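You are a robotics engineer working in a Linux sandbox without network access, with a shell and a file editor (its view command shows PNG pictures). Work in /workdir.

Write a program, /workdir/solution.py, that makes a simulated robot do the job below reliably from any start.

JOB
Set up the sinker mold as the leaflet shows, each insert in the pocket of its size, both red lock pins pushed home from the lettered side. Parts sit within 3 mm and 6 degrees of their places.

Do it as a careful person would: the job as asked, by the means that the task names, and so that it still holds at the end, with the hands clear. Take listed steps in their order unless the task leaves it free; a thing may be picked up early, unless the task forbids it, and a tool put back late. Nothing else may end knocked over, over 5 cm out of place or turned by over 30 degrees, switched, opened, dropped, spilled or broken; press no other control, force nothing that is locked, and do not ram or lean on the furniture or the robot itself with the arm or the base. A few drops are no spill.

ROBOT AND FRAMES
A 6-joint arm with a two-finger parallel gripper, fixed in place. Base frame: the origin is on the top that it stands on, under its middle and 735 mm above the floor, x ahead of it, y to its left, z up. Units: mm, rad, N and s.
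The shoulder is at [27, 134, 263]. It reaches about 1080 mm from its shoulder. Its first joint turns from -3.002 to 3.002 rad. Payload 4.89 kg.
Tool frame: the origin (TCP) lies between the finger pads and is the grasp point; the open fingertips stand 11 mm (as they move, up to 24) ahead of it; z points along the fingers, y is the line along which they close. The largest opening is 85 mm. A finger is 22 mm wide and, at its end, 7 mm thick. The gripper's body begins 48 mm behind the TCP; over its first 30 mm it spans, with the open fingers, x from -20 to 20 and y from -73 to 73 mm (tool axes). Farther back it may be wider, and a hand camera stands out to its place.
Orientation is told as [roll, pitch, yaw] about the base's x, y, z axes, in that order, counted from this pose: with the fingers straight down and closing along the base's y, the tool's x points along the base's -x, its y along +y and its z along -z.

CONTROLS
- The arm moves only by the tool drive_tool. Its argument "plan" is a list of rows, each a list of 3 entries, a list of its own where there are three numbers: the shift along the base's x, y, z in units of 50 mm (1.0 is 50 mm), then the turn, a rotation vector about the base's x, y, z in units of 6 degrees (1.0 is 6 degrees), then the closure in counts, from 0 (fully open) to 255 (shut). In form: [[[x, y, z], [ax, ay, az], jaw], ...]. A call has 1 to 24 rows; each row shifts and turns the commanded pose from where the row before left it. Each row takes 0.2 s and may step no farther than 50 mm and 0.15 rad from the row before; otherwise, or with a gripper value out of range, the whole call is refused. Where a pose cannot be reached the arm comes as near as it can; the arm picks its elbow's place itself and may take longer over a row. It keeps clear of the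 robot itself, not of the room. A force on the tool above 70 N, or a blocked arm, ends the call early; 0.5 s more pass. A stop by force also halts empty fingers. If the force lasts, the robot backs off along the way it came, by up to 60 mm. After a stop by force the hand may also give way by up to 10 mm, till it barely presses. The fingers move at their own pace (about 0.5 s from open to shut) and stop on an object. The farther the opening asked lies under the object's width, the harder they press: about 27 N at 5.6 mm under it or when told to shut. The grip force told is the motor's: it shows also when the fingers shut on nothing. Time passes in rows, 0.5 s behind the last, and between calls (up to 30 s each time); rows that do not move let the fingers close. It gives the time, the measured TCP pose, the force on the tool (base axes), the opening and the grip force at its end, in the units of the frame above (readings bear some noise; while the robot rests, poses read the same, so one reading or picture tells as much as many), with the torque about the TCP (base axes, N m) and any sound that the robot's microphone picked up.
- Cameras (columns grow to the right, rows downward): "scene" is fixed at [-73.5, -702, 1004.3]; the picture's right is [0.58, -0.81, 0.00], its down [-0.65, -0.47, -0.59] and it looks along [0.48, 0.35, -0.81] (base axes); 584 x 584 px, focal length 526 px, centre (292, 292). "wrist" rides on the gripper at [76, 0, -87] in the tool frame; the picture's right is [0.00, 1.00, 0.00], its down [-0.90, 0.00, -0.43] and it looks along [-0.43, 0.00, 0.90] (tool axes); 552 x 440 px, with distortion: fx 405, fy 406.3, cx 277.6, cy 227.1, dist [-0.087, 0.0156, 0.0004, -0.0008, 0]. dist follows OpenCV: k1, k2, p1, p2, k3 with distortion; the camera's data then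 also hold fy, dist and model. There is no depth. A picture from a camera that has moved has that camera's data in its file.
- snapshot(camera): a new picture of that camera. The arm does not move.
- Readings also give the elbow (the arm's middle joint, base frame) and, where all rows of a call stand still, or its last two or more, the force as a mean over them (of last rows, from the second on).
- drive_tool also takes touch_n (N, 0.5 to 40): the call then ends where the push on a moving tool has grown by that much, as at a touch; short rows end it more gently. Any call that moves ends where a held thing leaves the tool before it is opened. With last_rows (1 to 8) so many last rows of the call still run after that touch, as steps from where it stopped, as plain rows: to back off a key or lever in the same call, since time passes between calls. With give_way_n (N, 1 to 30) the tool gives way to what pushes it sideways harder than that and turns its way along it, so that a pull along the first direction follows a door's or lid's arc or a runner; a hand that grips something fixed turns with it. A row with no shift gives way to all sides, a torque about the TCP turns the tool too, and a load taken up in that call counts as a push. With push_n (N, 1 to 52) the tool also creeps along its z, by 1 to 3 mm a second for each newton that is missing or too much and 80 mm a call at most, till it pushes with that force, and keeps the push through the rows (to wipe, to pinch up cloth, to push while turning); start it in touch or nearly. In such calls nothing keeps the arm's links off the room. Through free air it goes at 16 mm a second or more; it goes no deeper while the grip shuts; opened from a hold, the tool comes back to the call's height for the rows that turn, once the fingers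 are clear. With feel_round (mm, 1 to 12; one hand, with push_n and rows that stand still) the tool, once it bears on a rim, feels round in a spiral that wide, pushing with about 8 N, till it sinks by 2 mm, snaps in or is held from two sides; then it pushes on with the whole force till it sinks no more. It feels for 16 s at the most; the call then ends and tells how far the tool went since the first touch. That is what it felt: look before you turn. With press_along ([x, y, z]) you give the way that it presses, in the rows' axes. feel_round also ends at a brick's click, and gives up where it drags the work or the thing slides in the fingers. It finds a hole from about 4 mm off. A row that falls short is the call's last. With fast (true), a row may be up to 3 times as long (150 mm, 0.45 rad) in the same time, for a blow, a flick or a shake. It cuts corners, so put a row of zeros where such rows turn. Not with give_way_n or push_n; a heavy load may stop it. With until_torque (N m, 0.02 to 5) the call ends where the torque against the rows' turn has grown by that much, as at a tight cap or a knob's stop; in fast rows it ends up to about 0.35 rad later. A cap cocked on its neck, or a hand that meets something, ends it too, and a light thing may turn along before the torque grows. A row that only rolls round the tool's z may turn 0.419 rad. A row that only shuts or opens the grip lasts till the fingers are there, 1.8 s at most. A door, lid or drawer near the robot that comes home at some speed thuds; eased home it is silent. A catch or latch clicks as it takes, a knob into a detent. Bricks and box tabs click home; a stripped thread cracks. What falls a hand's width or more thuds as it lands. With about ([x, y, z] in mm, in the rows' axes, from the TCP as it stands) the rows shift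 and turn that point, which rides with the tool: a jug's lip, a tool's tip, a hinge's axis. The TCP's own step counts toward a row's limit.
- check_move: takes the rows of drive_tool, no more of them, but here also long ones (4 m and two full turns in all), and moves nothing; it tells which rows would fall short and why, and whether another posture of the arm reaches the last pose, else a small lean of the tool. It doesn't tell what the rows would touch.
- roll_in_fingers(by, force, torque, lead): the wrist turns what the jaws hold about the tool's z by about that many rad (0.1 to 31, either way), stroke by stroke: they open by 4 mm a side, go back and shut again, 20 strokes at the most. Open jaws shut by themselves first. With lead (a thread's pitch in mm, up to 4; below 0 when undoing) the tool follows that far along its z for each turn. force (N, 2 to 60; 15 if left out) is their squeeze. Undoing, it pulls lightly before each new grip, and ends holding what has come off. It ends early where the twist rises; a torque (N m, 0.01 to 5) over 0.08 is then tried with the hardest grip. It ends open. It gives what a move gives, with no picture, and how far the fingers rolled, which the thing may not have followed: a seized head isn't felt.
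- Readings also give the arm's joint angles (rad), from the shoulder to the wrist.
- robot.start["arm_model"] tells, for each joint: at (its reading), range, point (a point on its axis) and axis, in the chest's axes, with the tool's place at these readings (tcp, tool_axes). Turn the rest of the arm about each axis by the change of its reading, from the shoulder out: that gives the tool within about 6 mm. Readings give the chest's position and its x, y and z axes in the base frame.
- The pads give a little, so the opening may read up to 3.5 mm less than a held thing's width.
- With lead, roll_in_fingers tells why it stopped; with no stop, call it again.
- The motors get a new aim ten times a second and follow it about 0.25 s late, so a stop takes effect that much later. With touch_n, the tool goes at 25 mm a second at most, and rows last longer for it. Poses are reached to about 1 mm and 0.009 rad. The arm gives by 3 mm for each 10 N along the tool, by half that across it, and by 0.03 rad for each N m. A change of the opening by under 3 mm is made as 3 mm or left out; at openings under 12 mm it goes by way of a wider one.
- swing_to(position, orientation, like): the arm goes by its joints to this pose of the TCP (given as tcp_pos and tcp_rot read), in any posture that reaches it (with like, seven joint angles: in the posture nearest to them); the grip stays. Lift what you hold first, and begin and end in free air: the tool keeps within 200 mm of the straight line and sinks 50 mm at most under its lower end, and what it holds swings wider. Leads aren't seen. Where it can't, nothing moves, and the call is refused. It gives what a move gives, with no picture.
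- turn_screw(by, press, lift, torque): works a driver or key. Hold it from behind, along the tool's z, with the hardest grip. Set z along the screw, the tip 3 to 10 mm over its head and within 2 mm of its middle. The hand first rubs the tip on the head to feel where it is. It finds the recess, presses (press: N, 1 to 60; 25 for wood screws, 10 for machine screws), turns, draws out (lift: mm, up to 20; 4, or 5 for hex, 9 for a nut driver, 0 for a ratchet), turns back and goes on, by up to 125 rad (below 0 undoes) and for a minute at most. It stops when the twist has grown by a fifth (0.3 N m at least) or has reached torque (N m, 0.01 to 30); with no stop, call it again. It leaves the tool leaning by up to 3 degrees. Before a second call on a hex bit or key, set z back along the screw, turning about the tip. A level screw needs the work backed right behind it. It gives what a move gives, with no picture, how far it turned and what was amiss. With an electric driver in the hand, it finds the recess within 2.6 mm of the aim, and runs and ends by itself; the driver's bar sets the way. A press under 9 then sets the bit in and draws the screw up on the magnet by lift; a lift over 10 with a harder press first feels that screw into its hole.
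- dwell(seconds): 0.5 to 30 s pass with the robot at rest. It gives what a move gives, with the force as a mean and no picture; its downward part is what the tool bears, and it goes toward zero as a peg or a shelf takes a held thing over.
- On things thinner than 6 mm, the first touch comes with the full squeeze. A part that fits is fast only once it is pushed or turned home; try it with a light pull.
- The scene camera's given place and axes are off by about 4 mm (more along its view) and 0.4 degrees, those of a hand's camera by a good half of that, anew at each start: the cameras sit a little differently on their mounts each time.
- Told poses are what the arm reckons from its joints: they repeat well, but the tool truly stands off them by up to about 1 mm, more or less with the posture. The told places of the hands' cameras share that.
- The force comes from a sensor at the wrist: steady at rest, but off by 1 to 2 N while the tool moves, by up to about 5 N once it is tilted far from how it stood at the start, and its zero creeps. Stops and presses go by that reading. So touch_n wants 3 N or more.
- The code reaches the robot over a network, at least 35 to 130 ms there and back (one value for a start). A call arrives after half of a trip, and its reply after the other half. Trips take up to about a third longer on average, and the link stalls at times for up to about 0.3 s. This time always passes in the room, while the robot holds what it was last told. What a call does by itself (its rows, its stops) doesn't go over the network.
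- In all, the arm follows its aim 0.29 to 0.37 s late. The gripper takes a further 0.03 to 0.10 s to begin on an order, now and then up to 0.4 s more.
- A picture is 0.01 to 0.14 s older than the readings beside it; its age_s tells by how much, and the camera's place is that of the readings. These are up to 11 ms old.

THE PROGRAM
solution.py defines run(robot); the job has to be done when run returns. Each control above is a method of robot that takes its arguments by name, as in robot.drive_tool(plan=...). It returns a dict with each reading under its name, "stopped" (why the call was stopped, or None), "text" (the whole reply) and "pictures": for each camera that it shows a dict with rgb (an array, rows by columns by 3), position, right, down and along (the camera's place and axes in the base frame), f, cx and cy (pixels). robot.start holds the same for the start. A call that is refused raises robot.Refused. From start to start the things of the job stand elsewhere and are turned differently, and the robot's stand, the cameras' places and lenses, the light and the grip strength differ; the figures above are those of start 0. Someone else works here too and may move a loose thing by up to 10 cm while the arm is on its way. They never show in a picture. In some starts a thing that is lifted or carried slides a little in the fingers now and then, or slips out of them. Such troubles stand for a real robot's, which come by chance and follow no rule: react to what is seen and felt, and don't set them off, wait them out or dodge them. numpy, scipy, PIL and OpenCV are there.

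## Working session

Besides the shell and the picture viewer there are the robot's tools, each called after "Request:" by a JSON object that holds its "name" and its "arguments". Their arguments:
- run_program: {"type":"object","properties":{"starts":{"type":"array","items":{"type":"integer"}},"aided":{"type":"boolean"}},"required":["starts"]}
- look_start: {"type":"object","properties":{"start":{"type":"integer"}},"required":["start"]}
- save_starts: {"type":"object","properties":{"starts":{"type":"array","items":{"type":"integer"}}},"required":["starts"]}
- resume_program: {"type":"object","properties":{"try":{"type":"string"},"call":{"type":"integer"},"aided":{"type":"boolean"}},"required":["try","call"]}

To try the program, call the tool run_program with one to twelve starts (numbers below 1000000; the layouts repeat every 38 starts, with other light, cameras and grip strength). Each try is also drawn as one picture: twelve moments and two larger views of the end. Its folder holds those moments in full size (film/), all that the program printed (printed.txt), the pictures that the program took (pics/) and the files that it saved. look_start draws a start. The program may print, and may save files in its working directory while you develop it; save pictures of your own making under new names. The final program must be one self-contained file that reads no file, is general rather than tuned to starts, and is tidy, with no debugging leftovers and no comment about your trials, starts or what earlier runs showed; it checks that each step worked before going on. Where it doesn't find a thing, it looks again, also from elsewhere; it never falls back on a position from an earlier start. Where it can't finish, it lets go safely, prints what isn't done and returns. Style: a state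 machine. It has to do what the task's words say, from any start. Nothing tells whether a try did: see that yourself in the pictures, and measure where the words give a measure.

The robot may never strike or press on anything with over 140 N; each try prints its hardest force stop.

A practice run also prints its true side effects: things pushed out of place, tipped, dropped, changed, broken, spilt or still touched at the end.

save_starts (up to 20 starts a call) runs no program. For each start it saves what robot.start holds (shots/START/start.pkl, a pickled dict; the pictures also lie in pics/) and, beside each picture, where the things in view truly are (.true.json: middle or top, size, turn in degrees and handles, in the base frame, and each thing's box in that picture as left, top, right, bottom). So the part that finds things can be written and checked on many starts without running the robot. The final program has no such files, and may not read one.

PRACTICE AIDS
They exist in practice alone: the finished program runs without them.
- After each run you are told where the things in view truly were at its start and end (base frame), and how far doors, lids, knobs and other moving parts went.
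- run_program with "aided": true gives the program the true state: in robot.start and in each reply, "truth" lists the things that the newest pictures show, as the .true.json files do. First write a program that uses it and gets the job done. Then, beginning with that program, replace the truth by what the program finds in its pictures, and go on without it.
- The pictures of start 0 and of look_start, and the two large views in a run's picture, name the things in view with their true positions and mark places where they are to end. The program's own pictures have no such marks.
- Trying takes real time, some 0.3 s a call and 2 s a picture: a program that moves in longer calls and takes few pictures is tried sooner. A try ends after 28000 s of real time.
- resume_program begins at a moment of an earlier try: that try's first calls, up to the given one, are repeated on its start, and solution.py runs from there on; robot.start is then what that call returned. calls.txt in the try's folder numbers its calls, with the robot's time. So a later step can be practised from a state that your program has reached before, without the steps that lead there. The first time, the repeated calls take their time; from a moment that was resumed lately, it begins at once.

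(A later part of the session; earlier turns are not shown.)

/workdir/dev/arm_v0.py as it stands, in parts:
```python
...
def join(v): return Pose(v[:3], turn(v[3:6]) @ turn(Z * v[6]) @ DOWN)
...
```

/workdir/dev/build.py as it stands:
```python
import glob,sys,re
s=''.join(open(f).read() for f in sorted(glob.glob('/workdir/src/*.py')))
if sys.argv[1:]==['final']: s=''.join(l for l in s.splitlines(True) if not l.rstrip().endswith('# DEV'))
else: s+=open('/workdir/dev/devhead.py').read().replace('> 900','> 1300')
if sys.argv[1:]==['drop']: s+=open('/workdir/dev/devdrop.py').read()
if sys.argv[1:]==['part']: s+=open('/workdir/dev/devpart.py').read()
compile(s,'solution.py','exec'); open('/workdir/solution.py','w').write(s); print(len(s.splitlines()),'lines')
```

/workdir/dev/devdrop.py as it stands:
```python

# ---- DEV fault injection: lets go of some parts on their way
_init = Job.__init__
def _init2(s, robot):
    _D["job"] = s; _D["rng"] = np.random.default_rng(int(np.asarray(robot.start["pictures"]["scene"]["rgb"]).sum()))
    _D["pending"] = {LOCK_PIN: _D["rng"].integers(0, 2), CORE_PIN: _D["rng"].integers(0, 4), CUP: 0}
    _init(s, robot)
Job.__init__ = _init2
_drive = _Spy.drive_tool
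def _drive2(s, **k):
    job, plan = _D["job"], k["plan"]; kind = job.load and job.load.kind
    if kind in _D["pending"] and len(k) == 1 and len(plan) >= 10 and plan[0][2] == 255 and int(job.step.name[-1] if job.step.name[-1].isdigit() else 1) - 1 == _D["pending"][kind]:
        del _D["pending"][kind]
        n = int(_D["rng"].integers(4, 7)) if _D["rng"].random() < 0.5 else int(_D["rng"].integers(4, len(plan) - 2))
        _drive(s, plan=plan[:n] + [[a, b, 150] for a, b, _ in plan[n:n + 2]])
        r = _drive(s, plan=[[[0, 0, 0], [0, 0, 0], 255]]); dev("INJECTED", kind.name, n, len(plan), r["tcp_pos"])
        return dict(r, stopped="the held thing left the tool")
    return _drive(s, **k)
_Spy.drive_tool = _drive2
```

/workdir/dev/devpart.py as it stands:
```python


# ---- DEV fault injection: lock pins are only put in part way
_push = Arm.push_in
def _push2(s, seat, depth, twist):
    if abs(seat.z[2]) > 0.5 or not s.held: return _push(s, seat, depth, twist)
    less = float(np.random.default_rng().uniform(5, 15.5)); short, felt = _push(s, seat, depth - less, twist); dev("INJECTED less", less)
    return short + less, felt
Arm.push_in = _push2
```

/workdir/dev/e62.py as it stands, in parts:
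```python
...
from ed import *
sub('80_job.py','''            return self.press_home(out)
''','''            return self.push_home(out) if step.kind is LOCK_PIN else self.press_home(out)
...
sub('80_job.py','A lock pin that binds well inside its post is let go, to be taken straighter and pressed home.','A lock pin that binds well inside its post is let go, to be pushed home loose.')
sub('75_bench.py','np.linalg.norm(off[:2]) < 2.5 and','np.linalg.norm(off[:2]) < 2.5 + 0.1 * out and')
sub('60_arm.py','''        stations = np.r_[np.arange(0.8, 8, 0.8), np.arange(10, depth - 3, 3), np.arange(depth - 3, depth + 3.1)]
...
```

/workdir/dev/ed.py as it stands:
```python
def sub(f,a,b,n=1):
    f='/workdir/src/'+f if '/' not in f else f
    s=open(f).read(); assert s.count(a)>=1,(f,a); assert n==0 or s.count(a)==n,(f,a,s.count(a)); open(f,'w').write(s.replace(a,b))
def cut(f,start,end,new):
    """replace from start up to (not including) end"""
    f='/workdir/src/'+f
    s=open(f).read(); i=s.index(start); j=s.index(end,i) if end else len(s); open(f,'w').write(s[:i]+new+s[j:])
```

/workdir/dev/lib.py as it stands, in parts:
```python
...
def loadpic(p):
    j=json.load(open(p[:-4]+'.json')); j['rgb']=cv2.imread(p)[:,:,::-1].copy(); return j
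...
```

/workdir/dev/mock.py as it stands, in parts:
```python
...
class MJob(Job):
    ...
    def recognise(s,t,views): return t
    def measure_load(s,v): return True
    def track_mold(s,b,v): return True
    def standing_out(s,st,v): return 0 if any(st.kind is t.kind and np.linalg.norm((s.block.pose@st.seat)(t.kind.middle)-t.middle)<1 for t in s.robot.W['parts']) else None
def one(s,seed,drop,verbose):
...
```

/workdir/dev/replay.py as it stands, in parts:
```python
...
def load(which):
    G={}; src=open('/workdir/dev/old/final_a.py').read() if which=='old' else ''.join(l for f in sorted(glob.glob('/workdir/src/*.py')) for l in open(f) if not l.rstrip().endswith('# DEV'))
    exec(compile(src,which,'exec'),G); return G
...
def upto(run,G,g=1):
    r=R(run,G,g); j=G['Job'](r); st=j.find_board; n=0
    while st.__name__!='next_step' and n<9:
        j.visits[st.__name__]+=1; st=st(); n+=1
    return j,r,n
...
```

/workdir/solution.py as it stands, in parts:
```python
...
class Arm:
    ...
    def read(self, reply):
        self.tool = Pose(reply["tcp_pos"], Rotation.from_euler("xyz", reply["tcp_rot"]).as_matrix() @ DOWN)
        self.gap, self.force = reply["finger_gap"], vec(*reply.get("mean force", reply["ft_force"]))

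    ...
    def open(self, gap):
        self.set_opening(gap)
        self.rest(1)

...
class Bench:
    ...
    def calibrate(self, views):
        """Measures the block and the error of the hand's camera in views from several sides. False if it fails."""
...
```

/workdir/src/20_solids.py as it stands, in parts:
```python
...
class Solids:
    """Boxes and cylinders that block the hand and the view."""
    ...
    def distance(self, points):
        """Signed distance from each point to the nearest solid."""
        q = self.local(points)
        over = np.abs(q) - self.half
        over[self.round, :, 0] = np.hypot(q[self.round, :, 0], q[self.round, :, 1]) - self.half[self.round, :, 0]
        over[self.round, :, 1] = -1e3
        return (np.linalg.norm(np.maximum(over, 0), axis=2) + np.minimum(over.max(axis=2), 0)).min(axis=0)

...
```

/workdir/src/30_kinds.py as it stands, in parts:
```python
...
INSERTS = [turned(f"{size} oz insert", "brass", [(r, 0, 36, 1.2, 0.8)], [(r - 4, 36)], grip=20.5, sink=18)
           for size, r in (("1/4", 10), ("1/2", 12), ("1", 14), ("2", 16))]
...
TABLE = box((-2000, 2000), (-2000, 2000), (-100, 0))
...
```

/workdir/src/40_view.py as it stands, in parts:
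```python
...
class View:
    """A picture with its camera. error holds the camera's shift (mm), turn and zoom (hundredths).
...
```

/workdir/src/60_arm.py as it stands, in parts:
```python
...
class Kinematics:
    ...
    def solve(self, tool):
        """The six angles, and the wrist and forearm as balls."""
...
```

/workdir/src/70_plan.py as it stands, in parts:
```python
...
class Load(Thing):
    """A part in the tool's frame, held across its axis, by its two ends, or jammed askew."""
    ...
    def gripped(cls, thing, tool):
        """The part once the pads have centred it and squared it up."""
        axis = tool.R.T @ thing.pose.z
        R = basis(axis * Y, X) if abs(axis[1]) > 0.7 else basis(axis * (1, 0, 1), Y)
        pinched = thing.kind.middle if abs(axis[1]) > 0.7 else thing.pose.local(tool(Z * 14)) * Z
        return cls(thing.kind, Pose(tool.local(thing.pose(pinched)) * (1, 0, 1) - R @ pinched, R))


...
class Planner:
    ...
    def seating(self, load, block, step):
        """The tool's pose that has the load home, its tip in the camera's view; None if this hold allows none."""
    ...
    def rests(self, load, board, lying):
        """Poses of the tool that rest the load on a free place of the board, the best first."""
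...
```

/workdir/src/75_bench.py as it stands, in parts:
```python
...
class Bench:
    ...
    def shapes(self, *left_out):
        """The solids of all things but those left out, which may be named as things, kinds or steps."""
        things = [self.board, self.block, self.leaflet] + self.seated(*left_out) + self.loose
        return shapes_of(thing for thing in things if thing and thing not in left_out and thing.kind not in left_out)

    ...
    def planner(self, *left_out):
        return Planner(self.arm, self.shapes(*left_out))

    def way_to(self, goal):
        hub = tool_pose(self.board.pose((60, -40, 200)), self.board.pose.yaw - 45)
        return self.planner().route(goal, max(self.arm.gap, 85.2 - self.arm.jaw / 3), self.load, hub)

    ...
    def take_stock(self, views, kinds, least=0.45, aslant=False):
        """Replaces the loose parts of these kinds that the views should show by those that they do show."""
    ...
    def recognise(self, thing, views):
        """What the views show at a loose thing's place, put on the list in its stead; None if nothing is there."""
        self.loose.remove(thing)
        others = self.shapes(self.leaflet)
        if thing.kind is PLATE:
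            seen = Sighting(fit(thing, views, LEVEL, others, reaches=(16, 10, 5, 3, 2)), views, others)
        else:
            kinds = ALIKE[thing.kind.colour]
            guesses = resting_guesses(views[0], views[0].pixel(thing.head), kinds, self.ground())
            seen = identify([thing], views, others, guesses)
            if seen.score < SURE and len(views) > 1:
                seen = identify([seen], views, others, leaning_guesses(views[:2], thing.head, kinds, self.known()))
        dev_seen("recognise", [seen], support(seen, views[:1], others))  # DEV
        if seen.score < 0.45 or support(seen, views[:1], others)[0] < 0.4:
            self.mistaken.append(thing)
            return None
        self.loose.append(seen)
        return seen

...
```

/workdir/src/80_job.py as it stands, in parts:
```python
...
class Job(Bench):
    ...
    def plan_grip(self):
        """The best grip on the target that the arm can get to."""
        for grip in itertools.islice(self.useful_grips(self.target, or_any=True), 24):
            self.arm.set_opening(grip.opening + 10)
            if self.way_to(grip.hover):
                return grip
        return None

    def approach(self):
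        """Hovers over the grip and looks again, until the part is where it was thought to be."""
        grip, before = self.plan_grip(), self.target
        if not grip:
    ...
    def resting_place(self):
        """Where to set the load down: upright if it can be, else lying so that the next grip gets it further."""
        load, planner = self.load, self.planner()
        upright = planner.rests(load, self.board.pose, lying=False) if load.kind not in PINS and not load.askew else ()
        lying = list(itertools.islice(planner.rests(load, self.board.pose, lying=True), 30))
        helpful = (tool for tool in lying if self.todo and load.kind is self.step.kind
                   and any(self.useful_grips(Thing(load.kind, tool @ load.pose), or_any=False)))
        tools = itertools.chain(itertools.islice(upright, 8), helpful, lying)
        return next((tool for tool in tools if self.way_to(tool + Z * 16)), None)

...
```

View /workdir/view/a.png

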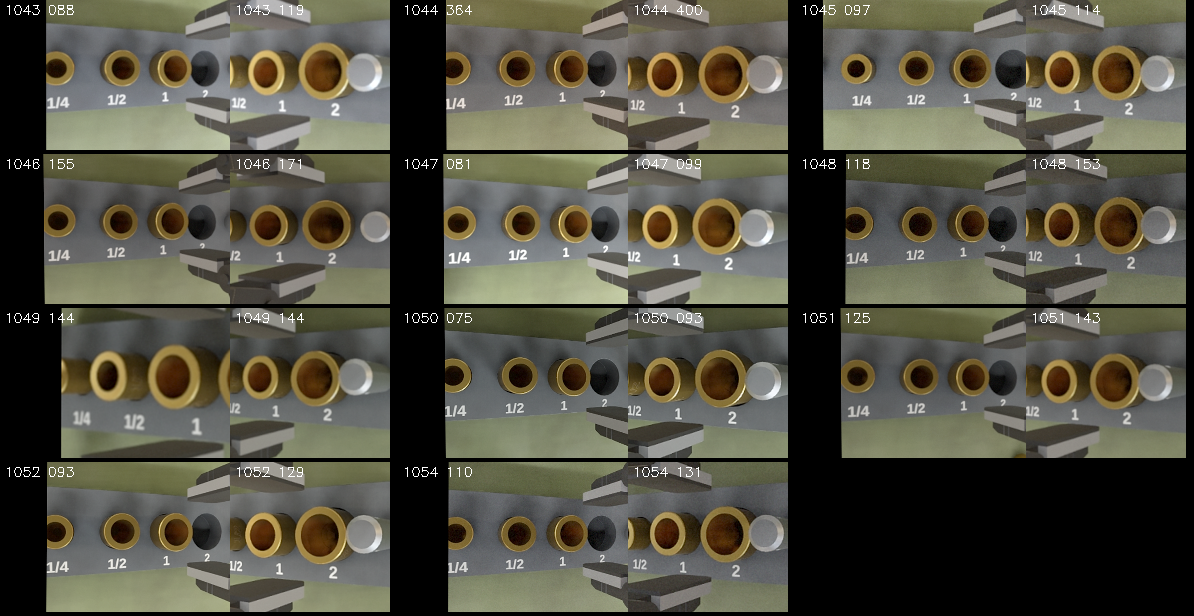

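View /workdir/view/b.png

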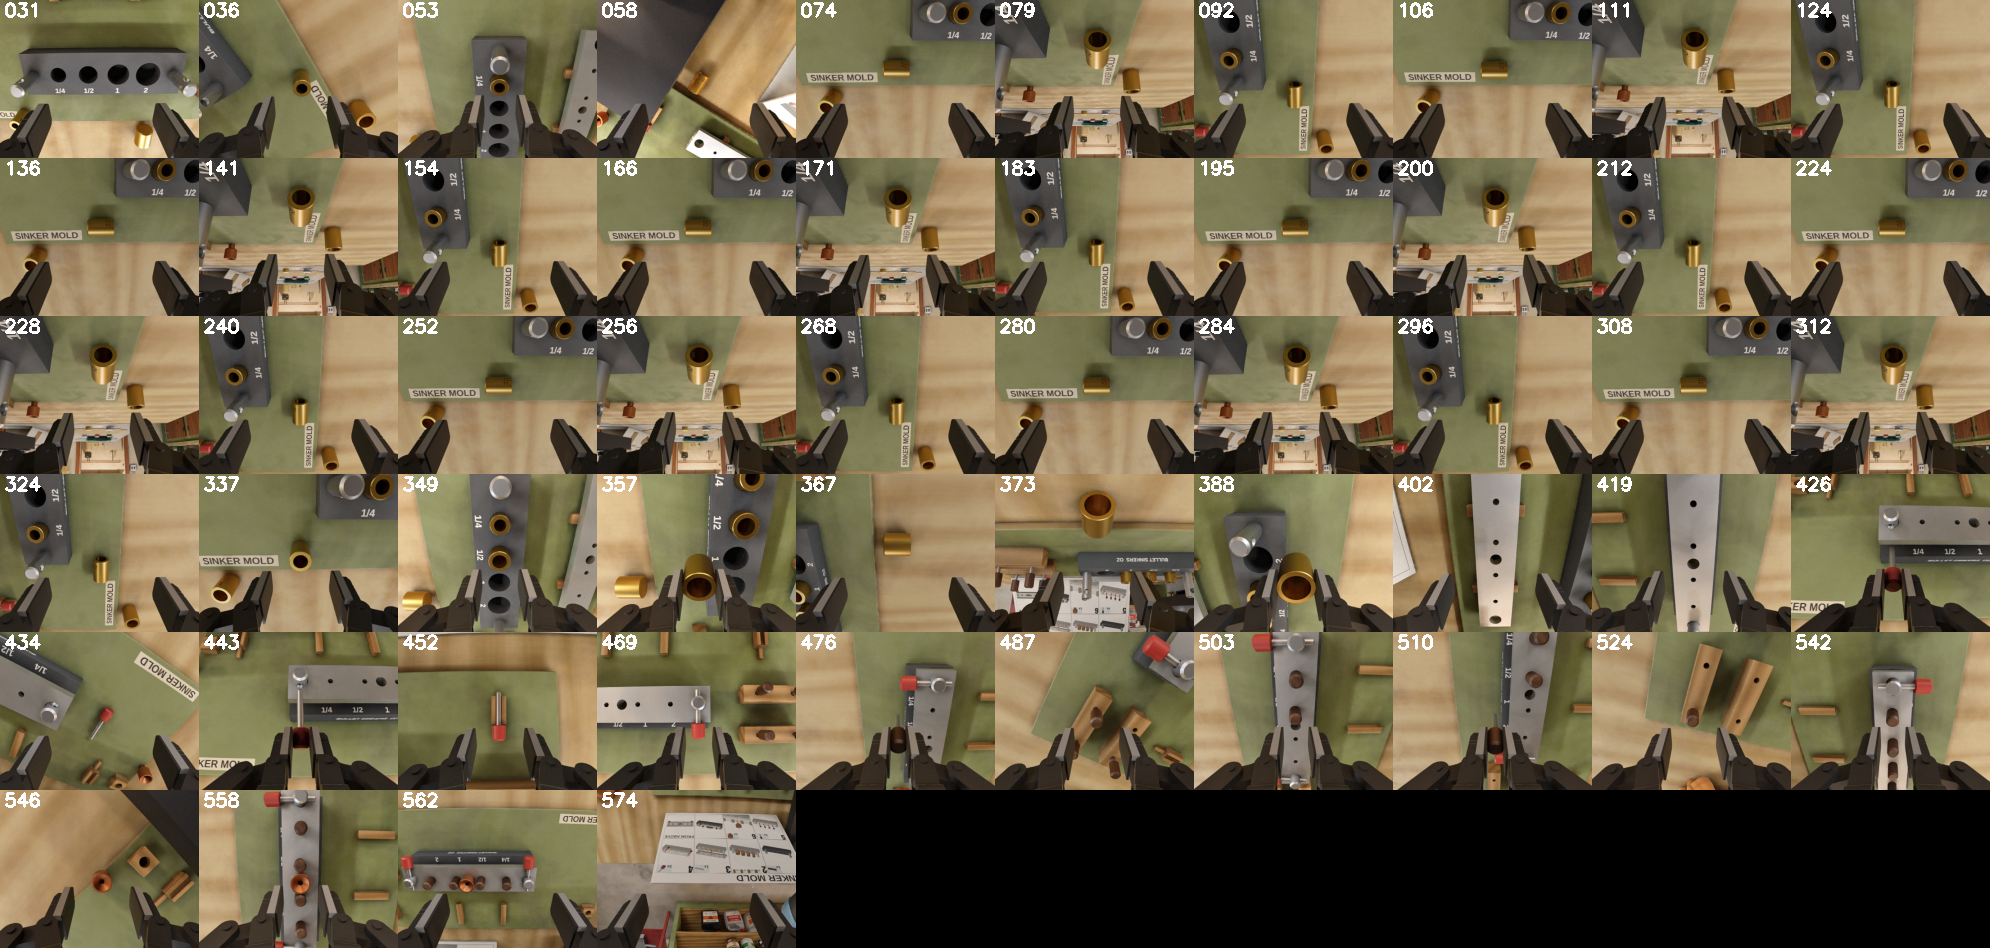

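```bash
cd /workdir && ls runs/040_start1044/pics | grep wrist.png | sed -n 12,32p | tr '\n' ' '; sed -n 55,100p runs/040_start1044/calls.txt | tr '\n' ';'; cat > dev/t63.py <<'EOF'
import sys; sys.path.insert(0,'dev')
import replay, numpy as np, itertools
from lib import loadpic
np.set_printoptions(precision=2,suppress=True,linewidth=200)
G=replay.load('new'); globals().update({k:v for k,v in G.items() if not k.startswith('__')})
run='runs/040_start1044'
j,r,n=replay.upto(run,G)
print([(t.kind.name,t.middle) for t in j.loose if t.kind in INSERTS])
j.done=j.todo[:1]; j.todo=j.todo[1:]
j.loose=[t for t in j.loose if t.kind not in INSERTS[:2]]
def V(n,gap=85): return View(loadpic(f'{run}/pics/{n:03d}_wrist.png'),j.camera_error,j.gains,j.mount,gap)
import glob,os
N=[int(os.path.basename(p)[:3]) for p in sorted(glob.glob(run+'/pics/*wrist.png'))]
N=[n for n in N if 74<=n<=330]
for a,b,c in list(zip(N[::3],N[1::3],N[2::3]))[:4]+list(zip(N[::3],N[1::3],N[2::3]))[-1:]:
    va,vb,vc=V(a),V(b),V(c,50)
    j.loose=[t for t in j.loose if t.kind is not INSERTS[1]]
    j.take_stock([va],[INSERTS[1]]); part=min((t for t in j.loose if t.kind is INSERTS[1]),key=lambda t:-t.score)
    j.loose=[t for t in j.loose if t.kind is not INSERTS[1]]+[part]
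    j.arm.aim=j.arm.tool=vc.tool; j.load=None
    j.target=part=j.recognise(part,[vc,vb,va]); g=j.plan_grip()
    print(a,b,c,'part',part.middle,part.pose.z,'grip',g.tool.p,g.tool.z,g.load.pose.p,g.load.pose.z,'hover',vc.tool.p,vc.tool.z)
    j.arm.aim=j.arm.tool=g.tool; j.loose.remove(part); j.load=Load.gripped(part,g.tool); j.arm.gap=24; j.arm.jaw=255
    pl=j.planner(); print('  seating',pl.seating(j.load,j.block.pose,j.step) is not None)
    up=list(itertools.islice(pl.rests(j.load,j.board.pose,False),40))
    print('  upright',len(up),''.join('Y' if j.way_to(t+Z*16) else '.' for t in up))
    for t in up[:3]: print('    ',t.p,t.z,j.arm.joints.solve(t)[0])
    print('   here',j.arm.joints.solve(g.tool)[0])
EOF
python dev/t63.py
```

```text
044_wrist.png 053_wrist.png 056_wrist.png 058_wrist.png 061_wrist.png 074_wrist.png 076_wrist.png 079_wrist.png 090_wrist.png 092_wrist.png 095_wrist.png 106_wrist.png 108_wrist.png 111_wrist.png 121_wrist.png 124_wrist.png 126_wrist.png 136_wrist.png 139_wrist.png 141_wrist.png 151_wrist.png 55 123.5 s drive_tool;56 125.3 s drive_tool;57 125.3 s snapshot;58 128.7 s drive_tool;59 128.8 s snapshot;60 132.6 s drive_tool;61 132.7 s snapshot;62 138.6 s drive_tool;63 141.5 s drive_tool;64 143.3 s drive_tool;65 146.1 s drive_tool;66 149.1 s drive_tool;67 150.2 s drive_tool;68 151.9 s drive_tool;69 153.6 s drive_tool;70 153.7 s snapshot;71 156.8 s drive_tool;72 156.9 s snapshot;73 161.2 s drive_tool;74 161.3 s snapshot;75 167.4 s drive_tool;76 170.3 s drive_tool;77 172.1 s drive_tool;78 175.0 s drive_tool;79 178.0 s drive_tool;80 179.1 s drive_tool;81 180.6 s drive_tool;82 182.4 s drive_tool;83 182.4 s snapshot;84 185.6 s drive_tool;85 185.6 s snapshot;86 190.6 s drive_tool;87 190.6 s snapshot;88 197.0 s drive_tool;89 199.9 s drive_tool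;90 201.7 s drive_tool;91 204.7 s drive_tool;92 207.7 s drive_tool;93 208.8 s drive_tool;94 210.5 s drive_tool;95 212.2 s drive_tool;96 212.3 s snapshot;97 215.5 s drive_tool;98 215.5 s snapshot;99 219.4 s drive_tool;100 219.5 s snapshot;[('1/4 oz insert', array([ 204.81, -430.34,   31.01])), ('1 oz insert', array([ 112.28, -477.14,   18.01])), ('1/2 oz insert', array([ 181.79, -138.69,   12.  ])), ('2 oz insert', array([ 423.55, -485.64,   16.  ]))]
74 76 79 part [ 217.85 -419.21   23.28] [ 1.   -0.   -0.02] grip [ 218.07 -419.21   38.07] [-0.02  0.   -1.  ] [  0.   -18.    14.79] [ 0.  1. -0.] hover [ 231.   -419.13   91.5 ] [-0.71  0.   -0.71]
  seating False
  upright 0 
   here [-1.51  0.45  2.32  2.77  1.59  0.07]
90 92 95 part [ 218.63 -420.97   22.93] [ 1.    0.01 -0.02] grip [ 218.9  -420.96   37.72] [-0.02 -0.   -1.  ] [  0.   -18.    14.79] [ 0.  1. -0.] hover [ 231.53 -420.91   91.4 ] [-0.71 -0.01 -0.71]
  seating False
  upright 0 
   here [-1.5   0.46  2.31  2.77  1.59  0.06]
106 108 111 part [ 218.08 -421.78   23.08] [ 1.    0.01 -0.01] grip [ 218.3  -421.78   37.88] [-0.01 -0.   -1.  ] [  0.   -18.    14.79] [0. 1. 0.] hover [ 231.59 -421.48   91.78] [-0.71 -0.01 -0.71]
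  seating False
  upright 0 
   here [-1.51  0.46  2.31  2.76  1.59  0.06]
121 124 126 part [ 218.84 -421.16   22.92] [ 1.    0.   -0.02] grip [ 219.09 -421.16   37.71] [-0.02 -0.   -1.  ] [  0.   -18.    14.79] [0. 1. 0.] hover [ 232.71 -421.27   91.41] [-0.71 -0.   -0.71]
  seating False
  upright 0 
   here [-1.5   0.46  2.31  2.76  1.59  0.06]
322 324 326 part [ 217.81 -421.03   23.18] [ 1.    0.   -0.02] grip [ 218.12 -421.03   37.97] [-0.02 -0.   -1.  ] [  0.   -18.    14.79] [0. 1. 0.] hover [ 231.2  -421.05   91.37] [-0.71 -0.   -0.71]
  seating False
  upright 0 
   here [-1.5   0.46  2.31  2.76  1.59  0.07]
```

```bash
cd /workdir && cat src/50_find.py | sed -n 60,200p; cat src/20_solids.py | sed -n 15,62p
```

```text
    x, y, yaw = guesses[scores.argmax()]
    return around @ Pose.level((x, y, 0), yaw), scores.max()


def scan_for_board(views):
    """The board's pose and how well it matches, under the best of several guesses at the light's colour."""
    scans = []
    for cast in np.exp(np.outer((0, 0.1, -0.1, 0.2, -0.2), (1, 0, -0.4))):
        evened = [view.tinted(cast * 130 / np.median(view.rgb[..., 1]).clip(10)) for view in views]
        scans.append(scan(evened, BOARD_PATTERN, Pose((450, 0, 0)), (550, 700, 180)))
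    return max(scans, key=lambda found: found[1])


def colour_contrast(thing, view, shifts=np.zeros((1, 2))):
    """How much more of a turned part's colour shows just inside its head's outline than just outside."""
    hull = cv2.convexHull(view.project(thing.pose(thing.kind.clouds[-1])).astype(np.float32))[:, 0]
    rim = spaced(hull, max(cv2.arcLength(hull, True), 1) / 32)
    middle, shares = rim.mean(axis=0), []
    for scale in (0.8, 1.2):
        pixels = middle + scale * (rim - middle) + shifts[:, None]
        free = view.sample(pixels, view.free)
        shares.append((view.sample(pixels, view.masks[thing.kind.colour]) * free).sum(axis=1) / (free.sum(axis=1) + 1))
    return shares[0] - shares[1]


def spots(view, kind, known):
    """Pixels where the kind's colour gathers, outside the known parts, the strongest first."""
    size = kind.width * view.focal[0] / max(view.camera.p[2] - 25, 100)
    mask = view.masks[kind.colour] * view.free
    for thing in known:
        cv2.fillConvexPoly(mask, cv2.convexHull(view.project(thing.pose(thing.kind.points)).astype(np.int32)), 0)
    mask = cv2.GaussianBlur(mask, (0, 0), size / 3) - 0.5 * cv2.GaussianBlur(mask, (0, 0), size * 1.5)
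    rows, columns = np.nonzero((mask == ndimage.maximum_filter(mask, int(size))) & (mask > 0.16))
    return np.c_[columns, rows][np.argsort(-mask[rows, columns])]


def part_at(kind, head, axis):
    return Thing(kind, Pose.along(head - axis * head_of(kind)[0][2], axis))


def best_match(thing, view):
    """How well a turned part matches the view when shifted a little, and the pixel of its head's middle then."""
    shifts = vec(*itertools.product(range(-7, 8), repeat=2)) * view.focal[0] * 1.6 / view.camera.p[2]
    points, normals, _ = view.outline(thing, ())
    pixels = np.round(view.project(points) + shifts[:, None]).astype(int)
    pixels = np.clip(pixels, 0, np.array(view.rgb.shape[1::-1]) - 1)
    bins = np.round(np.arctan2(normals[:, 1], normals[:, 0]) * 8 / math.pi).astype(int) % 8
    scores = view.edge_maps[bins, pixels[..., 1], pixels[..., 0]].sum(axis=1) / max(len(points), 25)
    scores += 0.5 * colour_contrast(thing, view, shifts)
    return scores.max() * (len(points) >= 25), view.pixel(thing.head) + shifts[scores.argmax()]


def resting_guesses(view, pixel, kinds, ground):
    """The best matching ways in which a part of these kinds may stand or lie at a pixel."""
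    levels = {ground.height(view.on_level(pixel, z) + shift) for z in (20, 45) for shift in ring(6, 0)[::9]}
    guesses = []
    for kind, level in itertools.product(kinds, levels):
        middle, half = head_of(kind)
        ways = [(-Z, half)] + [(heading(a), kind.width / 2) for a in range(0, 360, 15)]
        if kind not in PINS:
            ways.append((Z, middle[2]))
        if level > 40 and kind.sink:
            ways.append((Z, middle[2] - kind.sink))
        for axis, height in ways:
            score, spot = best_match(part_at(kind, view.on_level(pixel, level + height), axis), view)
            guesses.append((score, part_at(kind, view.on_level(spot, level + height), axis)))
    guesses.sort(key=lambda guess: -guess[0])
    return [thing for kind, standing in itertools.product(kinds, (True, False))
            for thing in [thing for score, thing in guesses if thing.kind is kind and score > 0.7 * guesses[0][0]
                          and standing == (abs(thing.pose.z[2]) > 0.5)][:4]]


def leaning_guesses(views, near, kinds, known):
    """The best matching ways in which a part may lean where two views show its colour nearest to a point."""
    def crossing(pixels):
        ray = np.linspace(*(views[0].on_level(pixels[0], z) for z in (0, 90)), 180)
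        return ray[np.linalg.norm(views[1].project(ray) - pixels[1], axis=1).argmin()]

    shown = [sorted(spots(view, kinds[0], known), key=lambda spot: np.linalg.norm(spot - view.pixel(near)))
             for view in views]
    if not all(shown):
        return []
    head, guesses = crossing([pixels[0] for pixels in shown]), []
    for kind, tilt, yaw in itertools.product(kinds, range(10, 180, 20), range(0, 360, 20)):
        axis = turn(heading(yaw) * math.radians(tilt)) @ Z
        scores, pixels = zip(*(best_match(part_at(kind, head, axis), view) for view in views))
        guesses.append((sum(scores), part_at(kind, crossing(pixels), axis)))
    guesses = [thing for _, thing in sorted(guesses, key=lambda guess: -guess[0]) if thing.lowest > -5]
    return [thing for up in (True, False) for thing in [thing for thing in guesses if (thing.tilt < 90) == up][:4]]


RESTING, LEANING, LEVEL = (6, 6, 0.1, 0.7, 0.7, 15), (6, 6, 5, 15, 15, 15), (8, 8, 0.2, 0.1, 0.1, 3)
# The score from which a sighting is taken as it is.
SURE = 0.65


class Sighting(Thing):
    """A part as the pictures show it: score (0 to 1) tells how surely, evidence ranks rival readings."""

    def __init__(self, thing, views, others, doubt=0.0):
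        super().__init__(thing.kind, thing.pose)
        share, count = support(thing, views, others)
        contrast = max(colour_contrast(thing, view)[0] for view in views)
        buried = self.lowest < -4 or Solids([*others, TABLE]).distance(self.head[None])[0] < -3
        self.score = share * ramp(count, 10, 50) * ramp(contrast, 0.0, 0.25) - doubt - buried
        self.evidence = (self.score + 0.4 * contrast - 0.55) * math.sqrt(count)


def identify(favoured, views, others, guesses=()):
    """The best guess once fitted. Other guesses than the favoured, and leaning ones, have to fit clearly better."""
    resting = [Sighting(fit(thing, views, RESTING, others, reaches=(5, 3, 2)), views, others, doubt)
               for things, doubt in ((favoured, 0.0), (guesses, 0.04)) for thing in things]
    resting.sort(key=lambda seen: -seen.evidence)
    leaning = [Sighting(fit(seen, views, LEANING, others, reaches=(6, 6, 4, 3, 2)), views, others, 0.1)
               for seen in resting[:5] if len(views) > 1]
    return max(resting + leaning, key=lambda seen: seen.evidence, default=None)


def search(views, kinds, ground, others, known, expected):
    """Sightings of all turned parts of these kinds that the views show beside the known ones."""
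    def showing(point):
        return [view for view in views if view.sees(point[None], border=0)[0]]

    found = [identify([thing], showing(thing.middle), others) for thing in expected if showing(thing.middle)]
    for view in views:
        for pixel in spots(view, kinds[0], known + [seen for seen in found if seen.score > SURE])[:8]:
            near = showing(view.on_level(pixel, 25)) or [view]
            found += filter(None, [identify(resting_guesses(view, pixel, kinds, ground), near, others)])
    kept = []
    for seen in sorted(found, key=lambda sighting: -sighting.evidence):
        if seen.score > 0.4 and all(Solids(other.shapes).distance(seen.head[None])[0] > 4 for other in known + kept):
            kept.append(seen)
    return kept


def find_flat(kind, views, around, span, others=()):
    """The block or the plate, level, within span of the pose around."""
    pose, _ = scan(views, slab_pattern(kind, 5), around, span)
    return Sighting(fit(Thing(kind, pose), views, LEVEL, others, reaches=(12, 8, 5, 3, 2)), views, others)
    return [(pose @ frame, half, is_round) for frame, half, is_round in shapes]


class Solids:
    """Boxes and cylinders that block the hand and the view."""

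    def __init__(self, shapes):
        self.p = np.array([frame.p for frame, _, _ in shapes])
        self.R = np.array([frame.R for frame, _, _ in shapes])
        self.half = np.array([half for _, half, _ in shapes])[:, None]
        self.round = np.array([is_round for _, _, is_round in shapes])

    def local(self, points):
        return (points - self.p[:, None]) @ self.R

    def distance(self, points):
        """Signed distance from each point to the nearest solid."""
        q = self.local(points)
        over = np.abs(q) - self.half
        over[self.round, :, 0] = np.hypot(q[self.round, :, 0], q[self.round, :, 1]) - self.half[self.round, :, 0]
        over[self.round, :, 1] = -1e3
        return (np.linalg.norm(np.maximum(over, 0), axis=2) + np.minimum(over.max(axis=2), 0)).min(axis=0)

    def clearance(self, balls):
        """The least distance from balls (rows of x, y, z, radius) to the solids."""
        return (self.distance(balls[:, :3]) - balls[:, 3]).min()

    def height(self, point):
        """The height of the highest surface at the point's place on the table."""
        line = vec(*point[:2], 0) + np.outer(np.arange(0.5, 100), Z)
        return line[self.distance(line) < 0, 2].max(initial=-0.5) + 0.5

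    def hide(self, points, eye):
        """Which of the points cannot be seen from the eye."""
        q = self.local(points)
        way = self.local(eye[None]) - q + 1e-9
        half = np.maximum(self.half - 1.0, 0.5)
        a, b = (-half - q) / way, (half - q) / way
        enter, leave = np.minimum(a, b), np.maximum(a, b)
        flat, flat_way = q[self.round, :, :2], way[self.round, :, :2]
        speed = (flat_way ** 2).sum(axis=2)
        middle = -(flat * flat_way).sum(axis=2) / speed
        chord = middle ** 2 - ((flat ** 2).sum(axis=2) - half[self.round, :, 0] ** 2) / speed
        chord = np.where(chord > 0, np.sqrt(np.abs(chord)), -1)
        enter[self.round, :, 0], leave[self.round, :, 0] = middle - chord, middle + chord
        return (np.maximum(enter.max(axis=2), 0) < np.minimum(leave.min(axis=2), 1)).any(axis=0)
```

```bash
cd /workdir && cp -r src dev/old/src040 && cat > dev/e63.py <<'EOF'
import sys; sys.path.insert(0,'dev')
from ed import *
sub('75_bench.py','''            return None
        self.loose.append(seen)
''','''            return None
        sunk = -Solids([self.board.shapes[0], TABLE]).distance(seen.pose(seen.kind.points)).min()
        seen.pose += Z * np.clip(sunk, 0, 2.5)
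        self.loose.append(seen)
''')
sub('75_bench.py','''        """What the views show at a loose thing's place, put on the list in its stead; None if nothing is there."""
''','''        """What the views show at a loose thing's place, put on the list in its stead; None if nothing is there.

        What seems a little sunk into board or table is taken to rest on it.
        """
''')
sub('80_job.py','''        """Where to set the load down: upright if it can be, else lying so that the next grip gets it further."""
''','''        """Where to set the load down: upright if it can be, else lying so that the next grip gets it further.

        A part that has been set down several times to no avail is laid somewhere else.
        """
''')
sub('80_job.py','''        helpful = (tool for tool in lying if''','''        passed_over = 7 * max(self.visits["set_down"] - 2, 0) % max(len(lying), 1)
        lying = lying[passed_over:] + lying[:passed_over]
        helpful = (tool for tool in lying if''')
EOF
python dev/e63.py && python dev/t63.py | cut -c1-210
```

```text
[('1/4 oz insert', array([ 204.81, -430.34,   31.01])), ('1 oz insert', array([ 112.28, -477.14,   18.01])), ('1/2 oz insert', array([ 181.79, -138.69,   12.  ])), ('2 oz insert', array([ 423.55, -485.64,   16.
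74 76 79 part [ 217.85 -419.21   24.98] [ 1.   -0.   -0.02] grip [ 229.69 -419.24   39.42] [-0.72  0.   -0.7 ] [-10.61   0.    31.28] [ 0.71  0.   -0.71] hover [ 231.   -419.13   91.5 ] [-0.71  0.   -0.71]
  seating False
  upright 40 YYYYYYYYYYYYYYYYYYYYYYYYYYYYYYYYYYYYYYYY
     [ 218.6  -435.87   42.49] [-0.    0.71 -0.71] [-1.53  0.73  1.69  1.64  1.55  0.03]
     [ 208.27 -431.58   42.54] [ 0.5   0.5  -0.71] [-1.76  0.62  1.95  1.88  1.17  0.45]
     [ 180.62 -361.86   42.55] [-0.    0.71 -0.71] [-1.59  0.61  1.95  1.78  1.59 -0.01]
   here [-1.13  0.66  2.02  2.27  2.28  2.16]
90 92 95 part [ 218.63 -420.97   25.02] [ 1.    0.01 -0.02] grip [ 230.52 -420.88   39.43] [-0.72 -0.01 -0.69] [-10.61  -0.    31.28] [ 0.71 -0.   -0.71] hover [ 231.53 -420.91   91.4 ] [-0.71 -0.01 -0.71]
  seating False
  upright 40 YYYYYYYYYYYYYYYYYYYYYYYYYYYYYYYYYYYYYYYY
     [ 218.6  -435.87   42.49] [-0.    0.71 -0.71] [-1.53  0.73  1.69  1.64  1.55  0.03]
     [ 208.27 -431.58   42.54] [ 0.5   0.5  -0.71] [-1.76  0.62  1.95  1.88  1.17  0.45]
     [ 180.62 -361.86   42.55] [-0.    0.71 -0.71] [-1.59  0.61  1.95  1.78  1.59 -0.01]
   here [-1.13  0.66  2.02  2.27  2.28  2.16]
106 108 111 part [ 218.08 -421.78   25.  ] [ 1.    0.01 -0.01] grip [ 229.92 -421.67   39.44] [-0.72 -0.01 -0.7 ] [-10.61   0.    31.28] [ 0.71  0.   -0.71] hover [ 231.59 -421.48   91.78] [-0.71 -0.01 -0.71]
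  seating False
  upright 40 YYYYYYYYYYYYYYYYYYYYYYYYYYYYYYYYYYYYYYYY
     [ 218.6  -435.87   42.49] [-0.    0.71 -0.71] [-1.53  0.73  1.69  1.64  1.55  0.03]
     [ 208.27 -431.58   42.54] [ 0.5   0.5  -0.71] [-1.76  0.62  1.95  1.88  1.17  0.45]
     [ 180.62 -361.86   42.55] [-0.    0.71 -0.71] [-1.59  0.61  1.95  1.78  1.59 -0.01]
   here [-1.13  0.66  2.02  2.28  2.28  2.15]
121 124 126 part [ 218.84 -421.16   25.03] [ 1.    0.   -0.02] grip [ 230.71 -421.1    39.45] [-0.72 -0.   -0.69] [-10.61   0.    31.28] [ 0.71 -0.   -0.71] hover [ 232.71 -421.27   91.41] [-0.71 -0.   -0.71]
  seating False
  upright 40 YYYYYYYYYYYYYYYYYYYYYYYYYYYYYYYYYYYYYYYY
     [ 218.6  -435.87   42.49] [-0.    0.71 -0.71] [-1.53  0.73  1.69  1.64  1.55  0.03]
     [ 208.27 -431.58   42.54] [ 0.5   0.5  -0.71] [-1.76  0.62  1.95  1.88  1.17  0.45]
     [ 180.62 -361.86   42.55] [-0.    0.71 -0.71] [-1.59  0.61  1.95  1.78  1.59 -0.01]
   here [-1.13  0.66  2.02  2.27  2.28  2.16]
322 324 326 part [ 217.81 -421.03   25.1 ] [ 1.    0.   -0.02] grip [ 229.74 -421.01   39.47] [-0.72 -0.   -0.69] [-10.61  -0.    31.28] [ 0.71 -0.   -0.71] hover [ 231.2  -421.05   91.37] [-0.71 -0.   -0.71]
  seating False
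  upright 40 YYYYYYYYYYYYYYYYYYYYYYYYYYYYYYYYYYYYYYYY
     [ 218.6  -435.87   42.49] [-0.    0.71 -0.71] [-1.53  0.73  1.69  1.64  1.55  0.03]
     [ 208.27 -431.58   42.54] [ 0.5   0.5  -0.71] [-1.76  0.62  1.95  1.88  1.17  0.45]
     [ 180.62 -361.86   42.55] [-0.    0.71 -0.71] [-1.59  0.61  1.95  1.78  1.59 -0.01]
   here [-1.13  0.66  2.02  2.27  2.28  2.16]
```

```bash
cd /workdir && (OMP_NUM_THREADS=1 timeout 540 python dev/mock.py 5 0.012 0 2 4 6 8 10 12 14 16 18 19 > /tmp/m1.txt 2>&1 & OMP_NUM_THREADS=1 timeout 540 python dev/mock.py 5 0.012 20 22 23 24 26 28 30 32 33 36 37 > /tmp/m2.txt 2>&1; wait); cat /tmp/m1.txt /tmp/m2.txt | grep -v slipped | paste - - | cut -c1-150
```

```text
Traceback (most recent call last):	  File "/workdir/dev/mock.py", line 82, in <module>
  File "/workdir/dev/mock.py", line 76, in one	    j=MJob(r); r.job=j; t0=time.process_time(); j.run()
                                                ~~~~~^^	  File "solution", line 1414, in run
  File "solution", line 1500, in survey	  File "solution", line 1263, in calibrate
AttributeError: 'V' object has no attribute 'told'	Traceback (most recent call last):
  File "/workdir/dev/mock.py", line 82, in <module>	    for s in L or range(38): one(s,int(sys.argv[1]),float(sys.argv[2]),'v' in sys.argv)
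                             ~~~^^^^^^^^^^^^^^^^^^^^^^^^^^^^^^^^^^^^^^^^^^^^^^^^^^^^^^^	  File "/workdir/dev/mock.py", line 76, in one
    j=MJob(r); r.job=j; t0=time.process_time(); j.run()	                                                ~~~~~^^
  File "solution", line 1414, in run	  File "solution", line 1500, in survey
  File "solution", line 1263, in calibrate	AttributeError: 'V' object has no attribute 'told'
```

```bash
cd /workdir && python - <<'EOF'
s=open('/workdir/dev/mock.py').read()
s=s.replace("    def measure_load(s,v): return True\n","    def measure_load(s,v): return True\n    def calibrate(s,v): return True\n"); open('/workdir/dev/mock.py','w').write(s)
EOF
(OMP_NUM_THREADS=1 timeout 540 python dev/mock.py 5 0.012 0 2 4 6 8 10 12 14 16 18 19 > /tmp/m1.txt 2>&1 & OMP_NUM_THREADS=1 timeout 540 python dev/mock.py 5 0.012 20 22 23 24 26 28 30 32 33 36 37 > /tmp/m2.txt 2>&1; wait); cat /tmp/m1.txt /tmp/m2.txt | grep -v slipped | paste - - | cut -c1-150; python dev/build.py final && awk 'length>120' solution.py | wc -l && cp solution.py dev/old/final_e.py && python dev/build.py
```

```text
Not done (no headway in choose_part): core pin 1, core pin 2, core pin 3, core pin 4, pouring cup.	   stuck on core pin board [ 395. -312.    0.] 0.0 
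  layout 0: clock 726 cpu 23 set_down 0 make_room 0 back_off 0 slide 2 drops 1 leeway 21	The mold is set up.
  layout 2: clock 526 cpu 30 set_down 5 make_room 0 back_off 0 slide 2 drops 3 leeway 17	The mold is set up.
  layout 4: clock 604 cpu 31 set_down 6 make_room 0 back_off 0 slide 2 drops 4 leeway 5	The mold is set up.
  layout 6: clock 505 cpu 20 set_down 4 make_room 0 back_off 0 slide 2 drops 1 leeway 17	The mold is set up.
  layout 8: clock 692 cpu 20 set_down 4 make_room 0 back_off 0 slide 2 drops 6 leeway 5	The mold is set up.
  layout 10: clock 529 cpu 14 set_down 3 make_room 0 back_off 0 slide 2 drops 3 leeway 17	The mold is set up.
  layout 12: clock 361 cpu 11 set_down 1 make_room 0 back_off 0 slide 2 drops 0 leeway 4	The mold is set up.
  layout 14: clock 615 cpu 22 set_down 5 make_room 0 back_off 0 slide 2 drops 6 leeway 1	The mold is set up.
  layout 16: clock 1000 cpu 100 set_down 12 make_room 0 back_off 0 slide 2 drops 11 leeway 1	The mold is set up.
  layout 18: clock 714 cpu 37 set_down 9 make_room 0 back_off 0 slide 2 drops 5 leeway 1	The mold is set up.
  layout 19: clock 528 cpu 15 set_down 4 make_room 0 back_off 0 slide 0 drops 3 leeway 1	The mold is set up.
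  layout 20: clock 521 cpu 23 set_down 5 make_room 0 back_off 0 slide 0 drops 4 leeway 11	Not done (no headway in choose_part): core pin 1, core pin 2
   stuck on core pin board [ 495. -262.    0.] 0.0 local [-130.21 -149.75    6.9 ] [-0.96 -0.28 -0.  ]	  layout 22: clock 1037 cpu 59 set_down 3 make_
The mold is set up.	  layout 23: clock 515 cpu 27 set_down 6 make_room 0 back_off 0 slide 0 drops 3 leeway 6
The mold is set up.	  layout 24: clock 716 cpu 46 set_down 7 make_room 0 back_off 0 slide 0 drops 7 leeway 12
Not done (no headway in choose_part): core pin 4, pouring cup.	   stuck on core pin board [ 495. -312.    0.] 0.0 local [ 36.63 -83.86  18.9 ] [0.95 0
  layout 26: clock 1049 cpu 50 set_down 2 make_room 0 back_off 0 slide 2 drops 2 leeway 24	The mold is set up.
  layout 28: clock 399 cpu 24 set_down 2 make_room 0 back_off 0 slide 2 drops 0 leeway 3	The mold is set up.
  layout 30: clock 542 cpu 38 set_down 4 make_room 0 back_off 0 slide 2 drops 3 leeway 2	The mold is set up.
  layout 32: clock 623 cpu 30 set_down 3 make_room 0 back_off 0 slide 2 drops 5 leeway 2	The mold is set up.
  layout 33: clock 421 cpu 10 set_down 1 make_room 0 back_off 0 slide 2 drops 1 leeway 1	The mold is set up.
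  layout 36: clock 460 cpu 9 set_down 2 make_room 0 back_off 0 slide 2 drops 2 leeway 11	The mold is set up.
  layout 37: clock 609 cpu 22 set_down 4 make_room 0 back_off 0 slide 2 drops 5 leeway 17	
1791 lines
0
1860 lines
```

```bash
cd /workdir && OMP_NUM_THREADS=1 python dev/mock.py 5 0.012 26 v > /tmp/v.txt 2>&1; grep -n "DROPPED" /tmp/v.txt; awk '/DROPPED/{n++} n>=2' /tmp/v.txt | grep -v "^[0-9]* --" | head -24 | cut -c1-170;  awk '/DROPPED/{n++} n>=2' /tmp/v.txt | grep -- "--" | awk '{print $3}' | sort | uniq -c
```

```text
149:282 DROPPED
187:385 DROPPED
385 DROPPED
The core pin slipped out of the fingers.
401 target core pin
410 grip [ 537.42 -412.78   32.24] [-0.19  0.54 -0.82] [-0.27  0.78  0.57] 74.0 [  7.   -29.    21.18]
418 missed 0.20000000000000284 [-0.02 -0.02 -0.04]
428 target core pin
437 grip [ 536.48 -410.04   33.88] [-0.23  0.67 -0.71] [-0.23  0.67  0.71] 74.0 [ -0.   -29.    21.18]
446 missed 0.20000000000000284 [0.02 0.04 0.02]
455 target core pin
465 grip [ 535.77 -407.97   33.59] [-0.11  0.32 -0.94] [-0.3   0.89  0.34] 74.0 [  7.   -29.    18.18]
473 missed 0.20000000000000284 [ 0.03 -0.03  0.01]
482 target core pin
491 grip [ 537.42 -412.78   32.24] [-0.19  0.54 -0.82] [-0.27  0.78  0.57] 74.0 [  7.   -29.    21.18]
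499 missed 0.20000000000000284 [-0.02 -0.02 -0.04]
509 target core pin
518 grip [ 536.48 -410.04   33.88] [-0.23  0.67 -0.71] [-0.23  0.67  0.71] 74.0 [ -0.   -29.    21.18]
527 missed 0.20000000000000284 [0.02 0.04 0.02]
537 target core pin
546 grip [ 535.77 -407.97   33.59] [-0.11  0.32 -0.94] [-0.3   0.89  0.34] 74.0 [  7.   -29.    18.18]
554 missed 0.20000000000000284 [ 0.03 -0.03  0.01]
563 target core pin
572 grip [ 537.42 -412.78   32.24] [-0.19  0.54 -0.82] [-0.27  0.78  0.57] 74.0 [  7.   -29.    21.18]
581 missed 0.20000000000000284 [-0.02 -0.02 -0.04]
590 target core pin
     23 approach
      1 check_seat
     24 choose_part
      1 give_up
     23 inspect
      2 measure_leaflet
      1 park
      1 search_part
      1 slide_leaflet
     23 take
```

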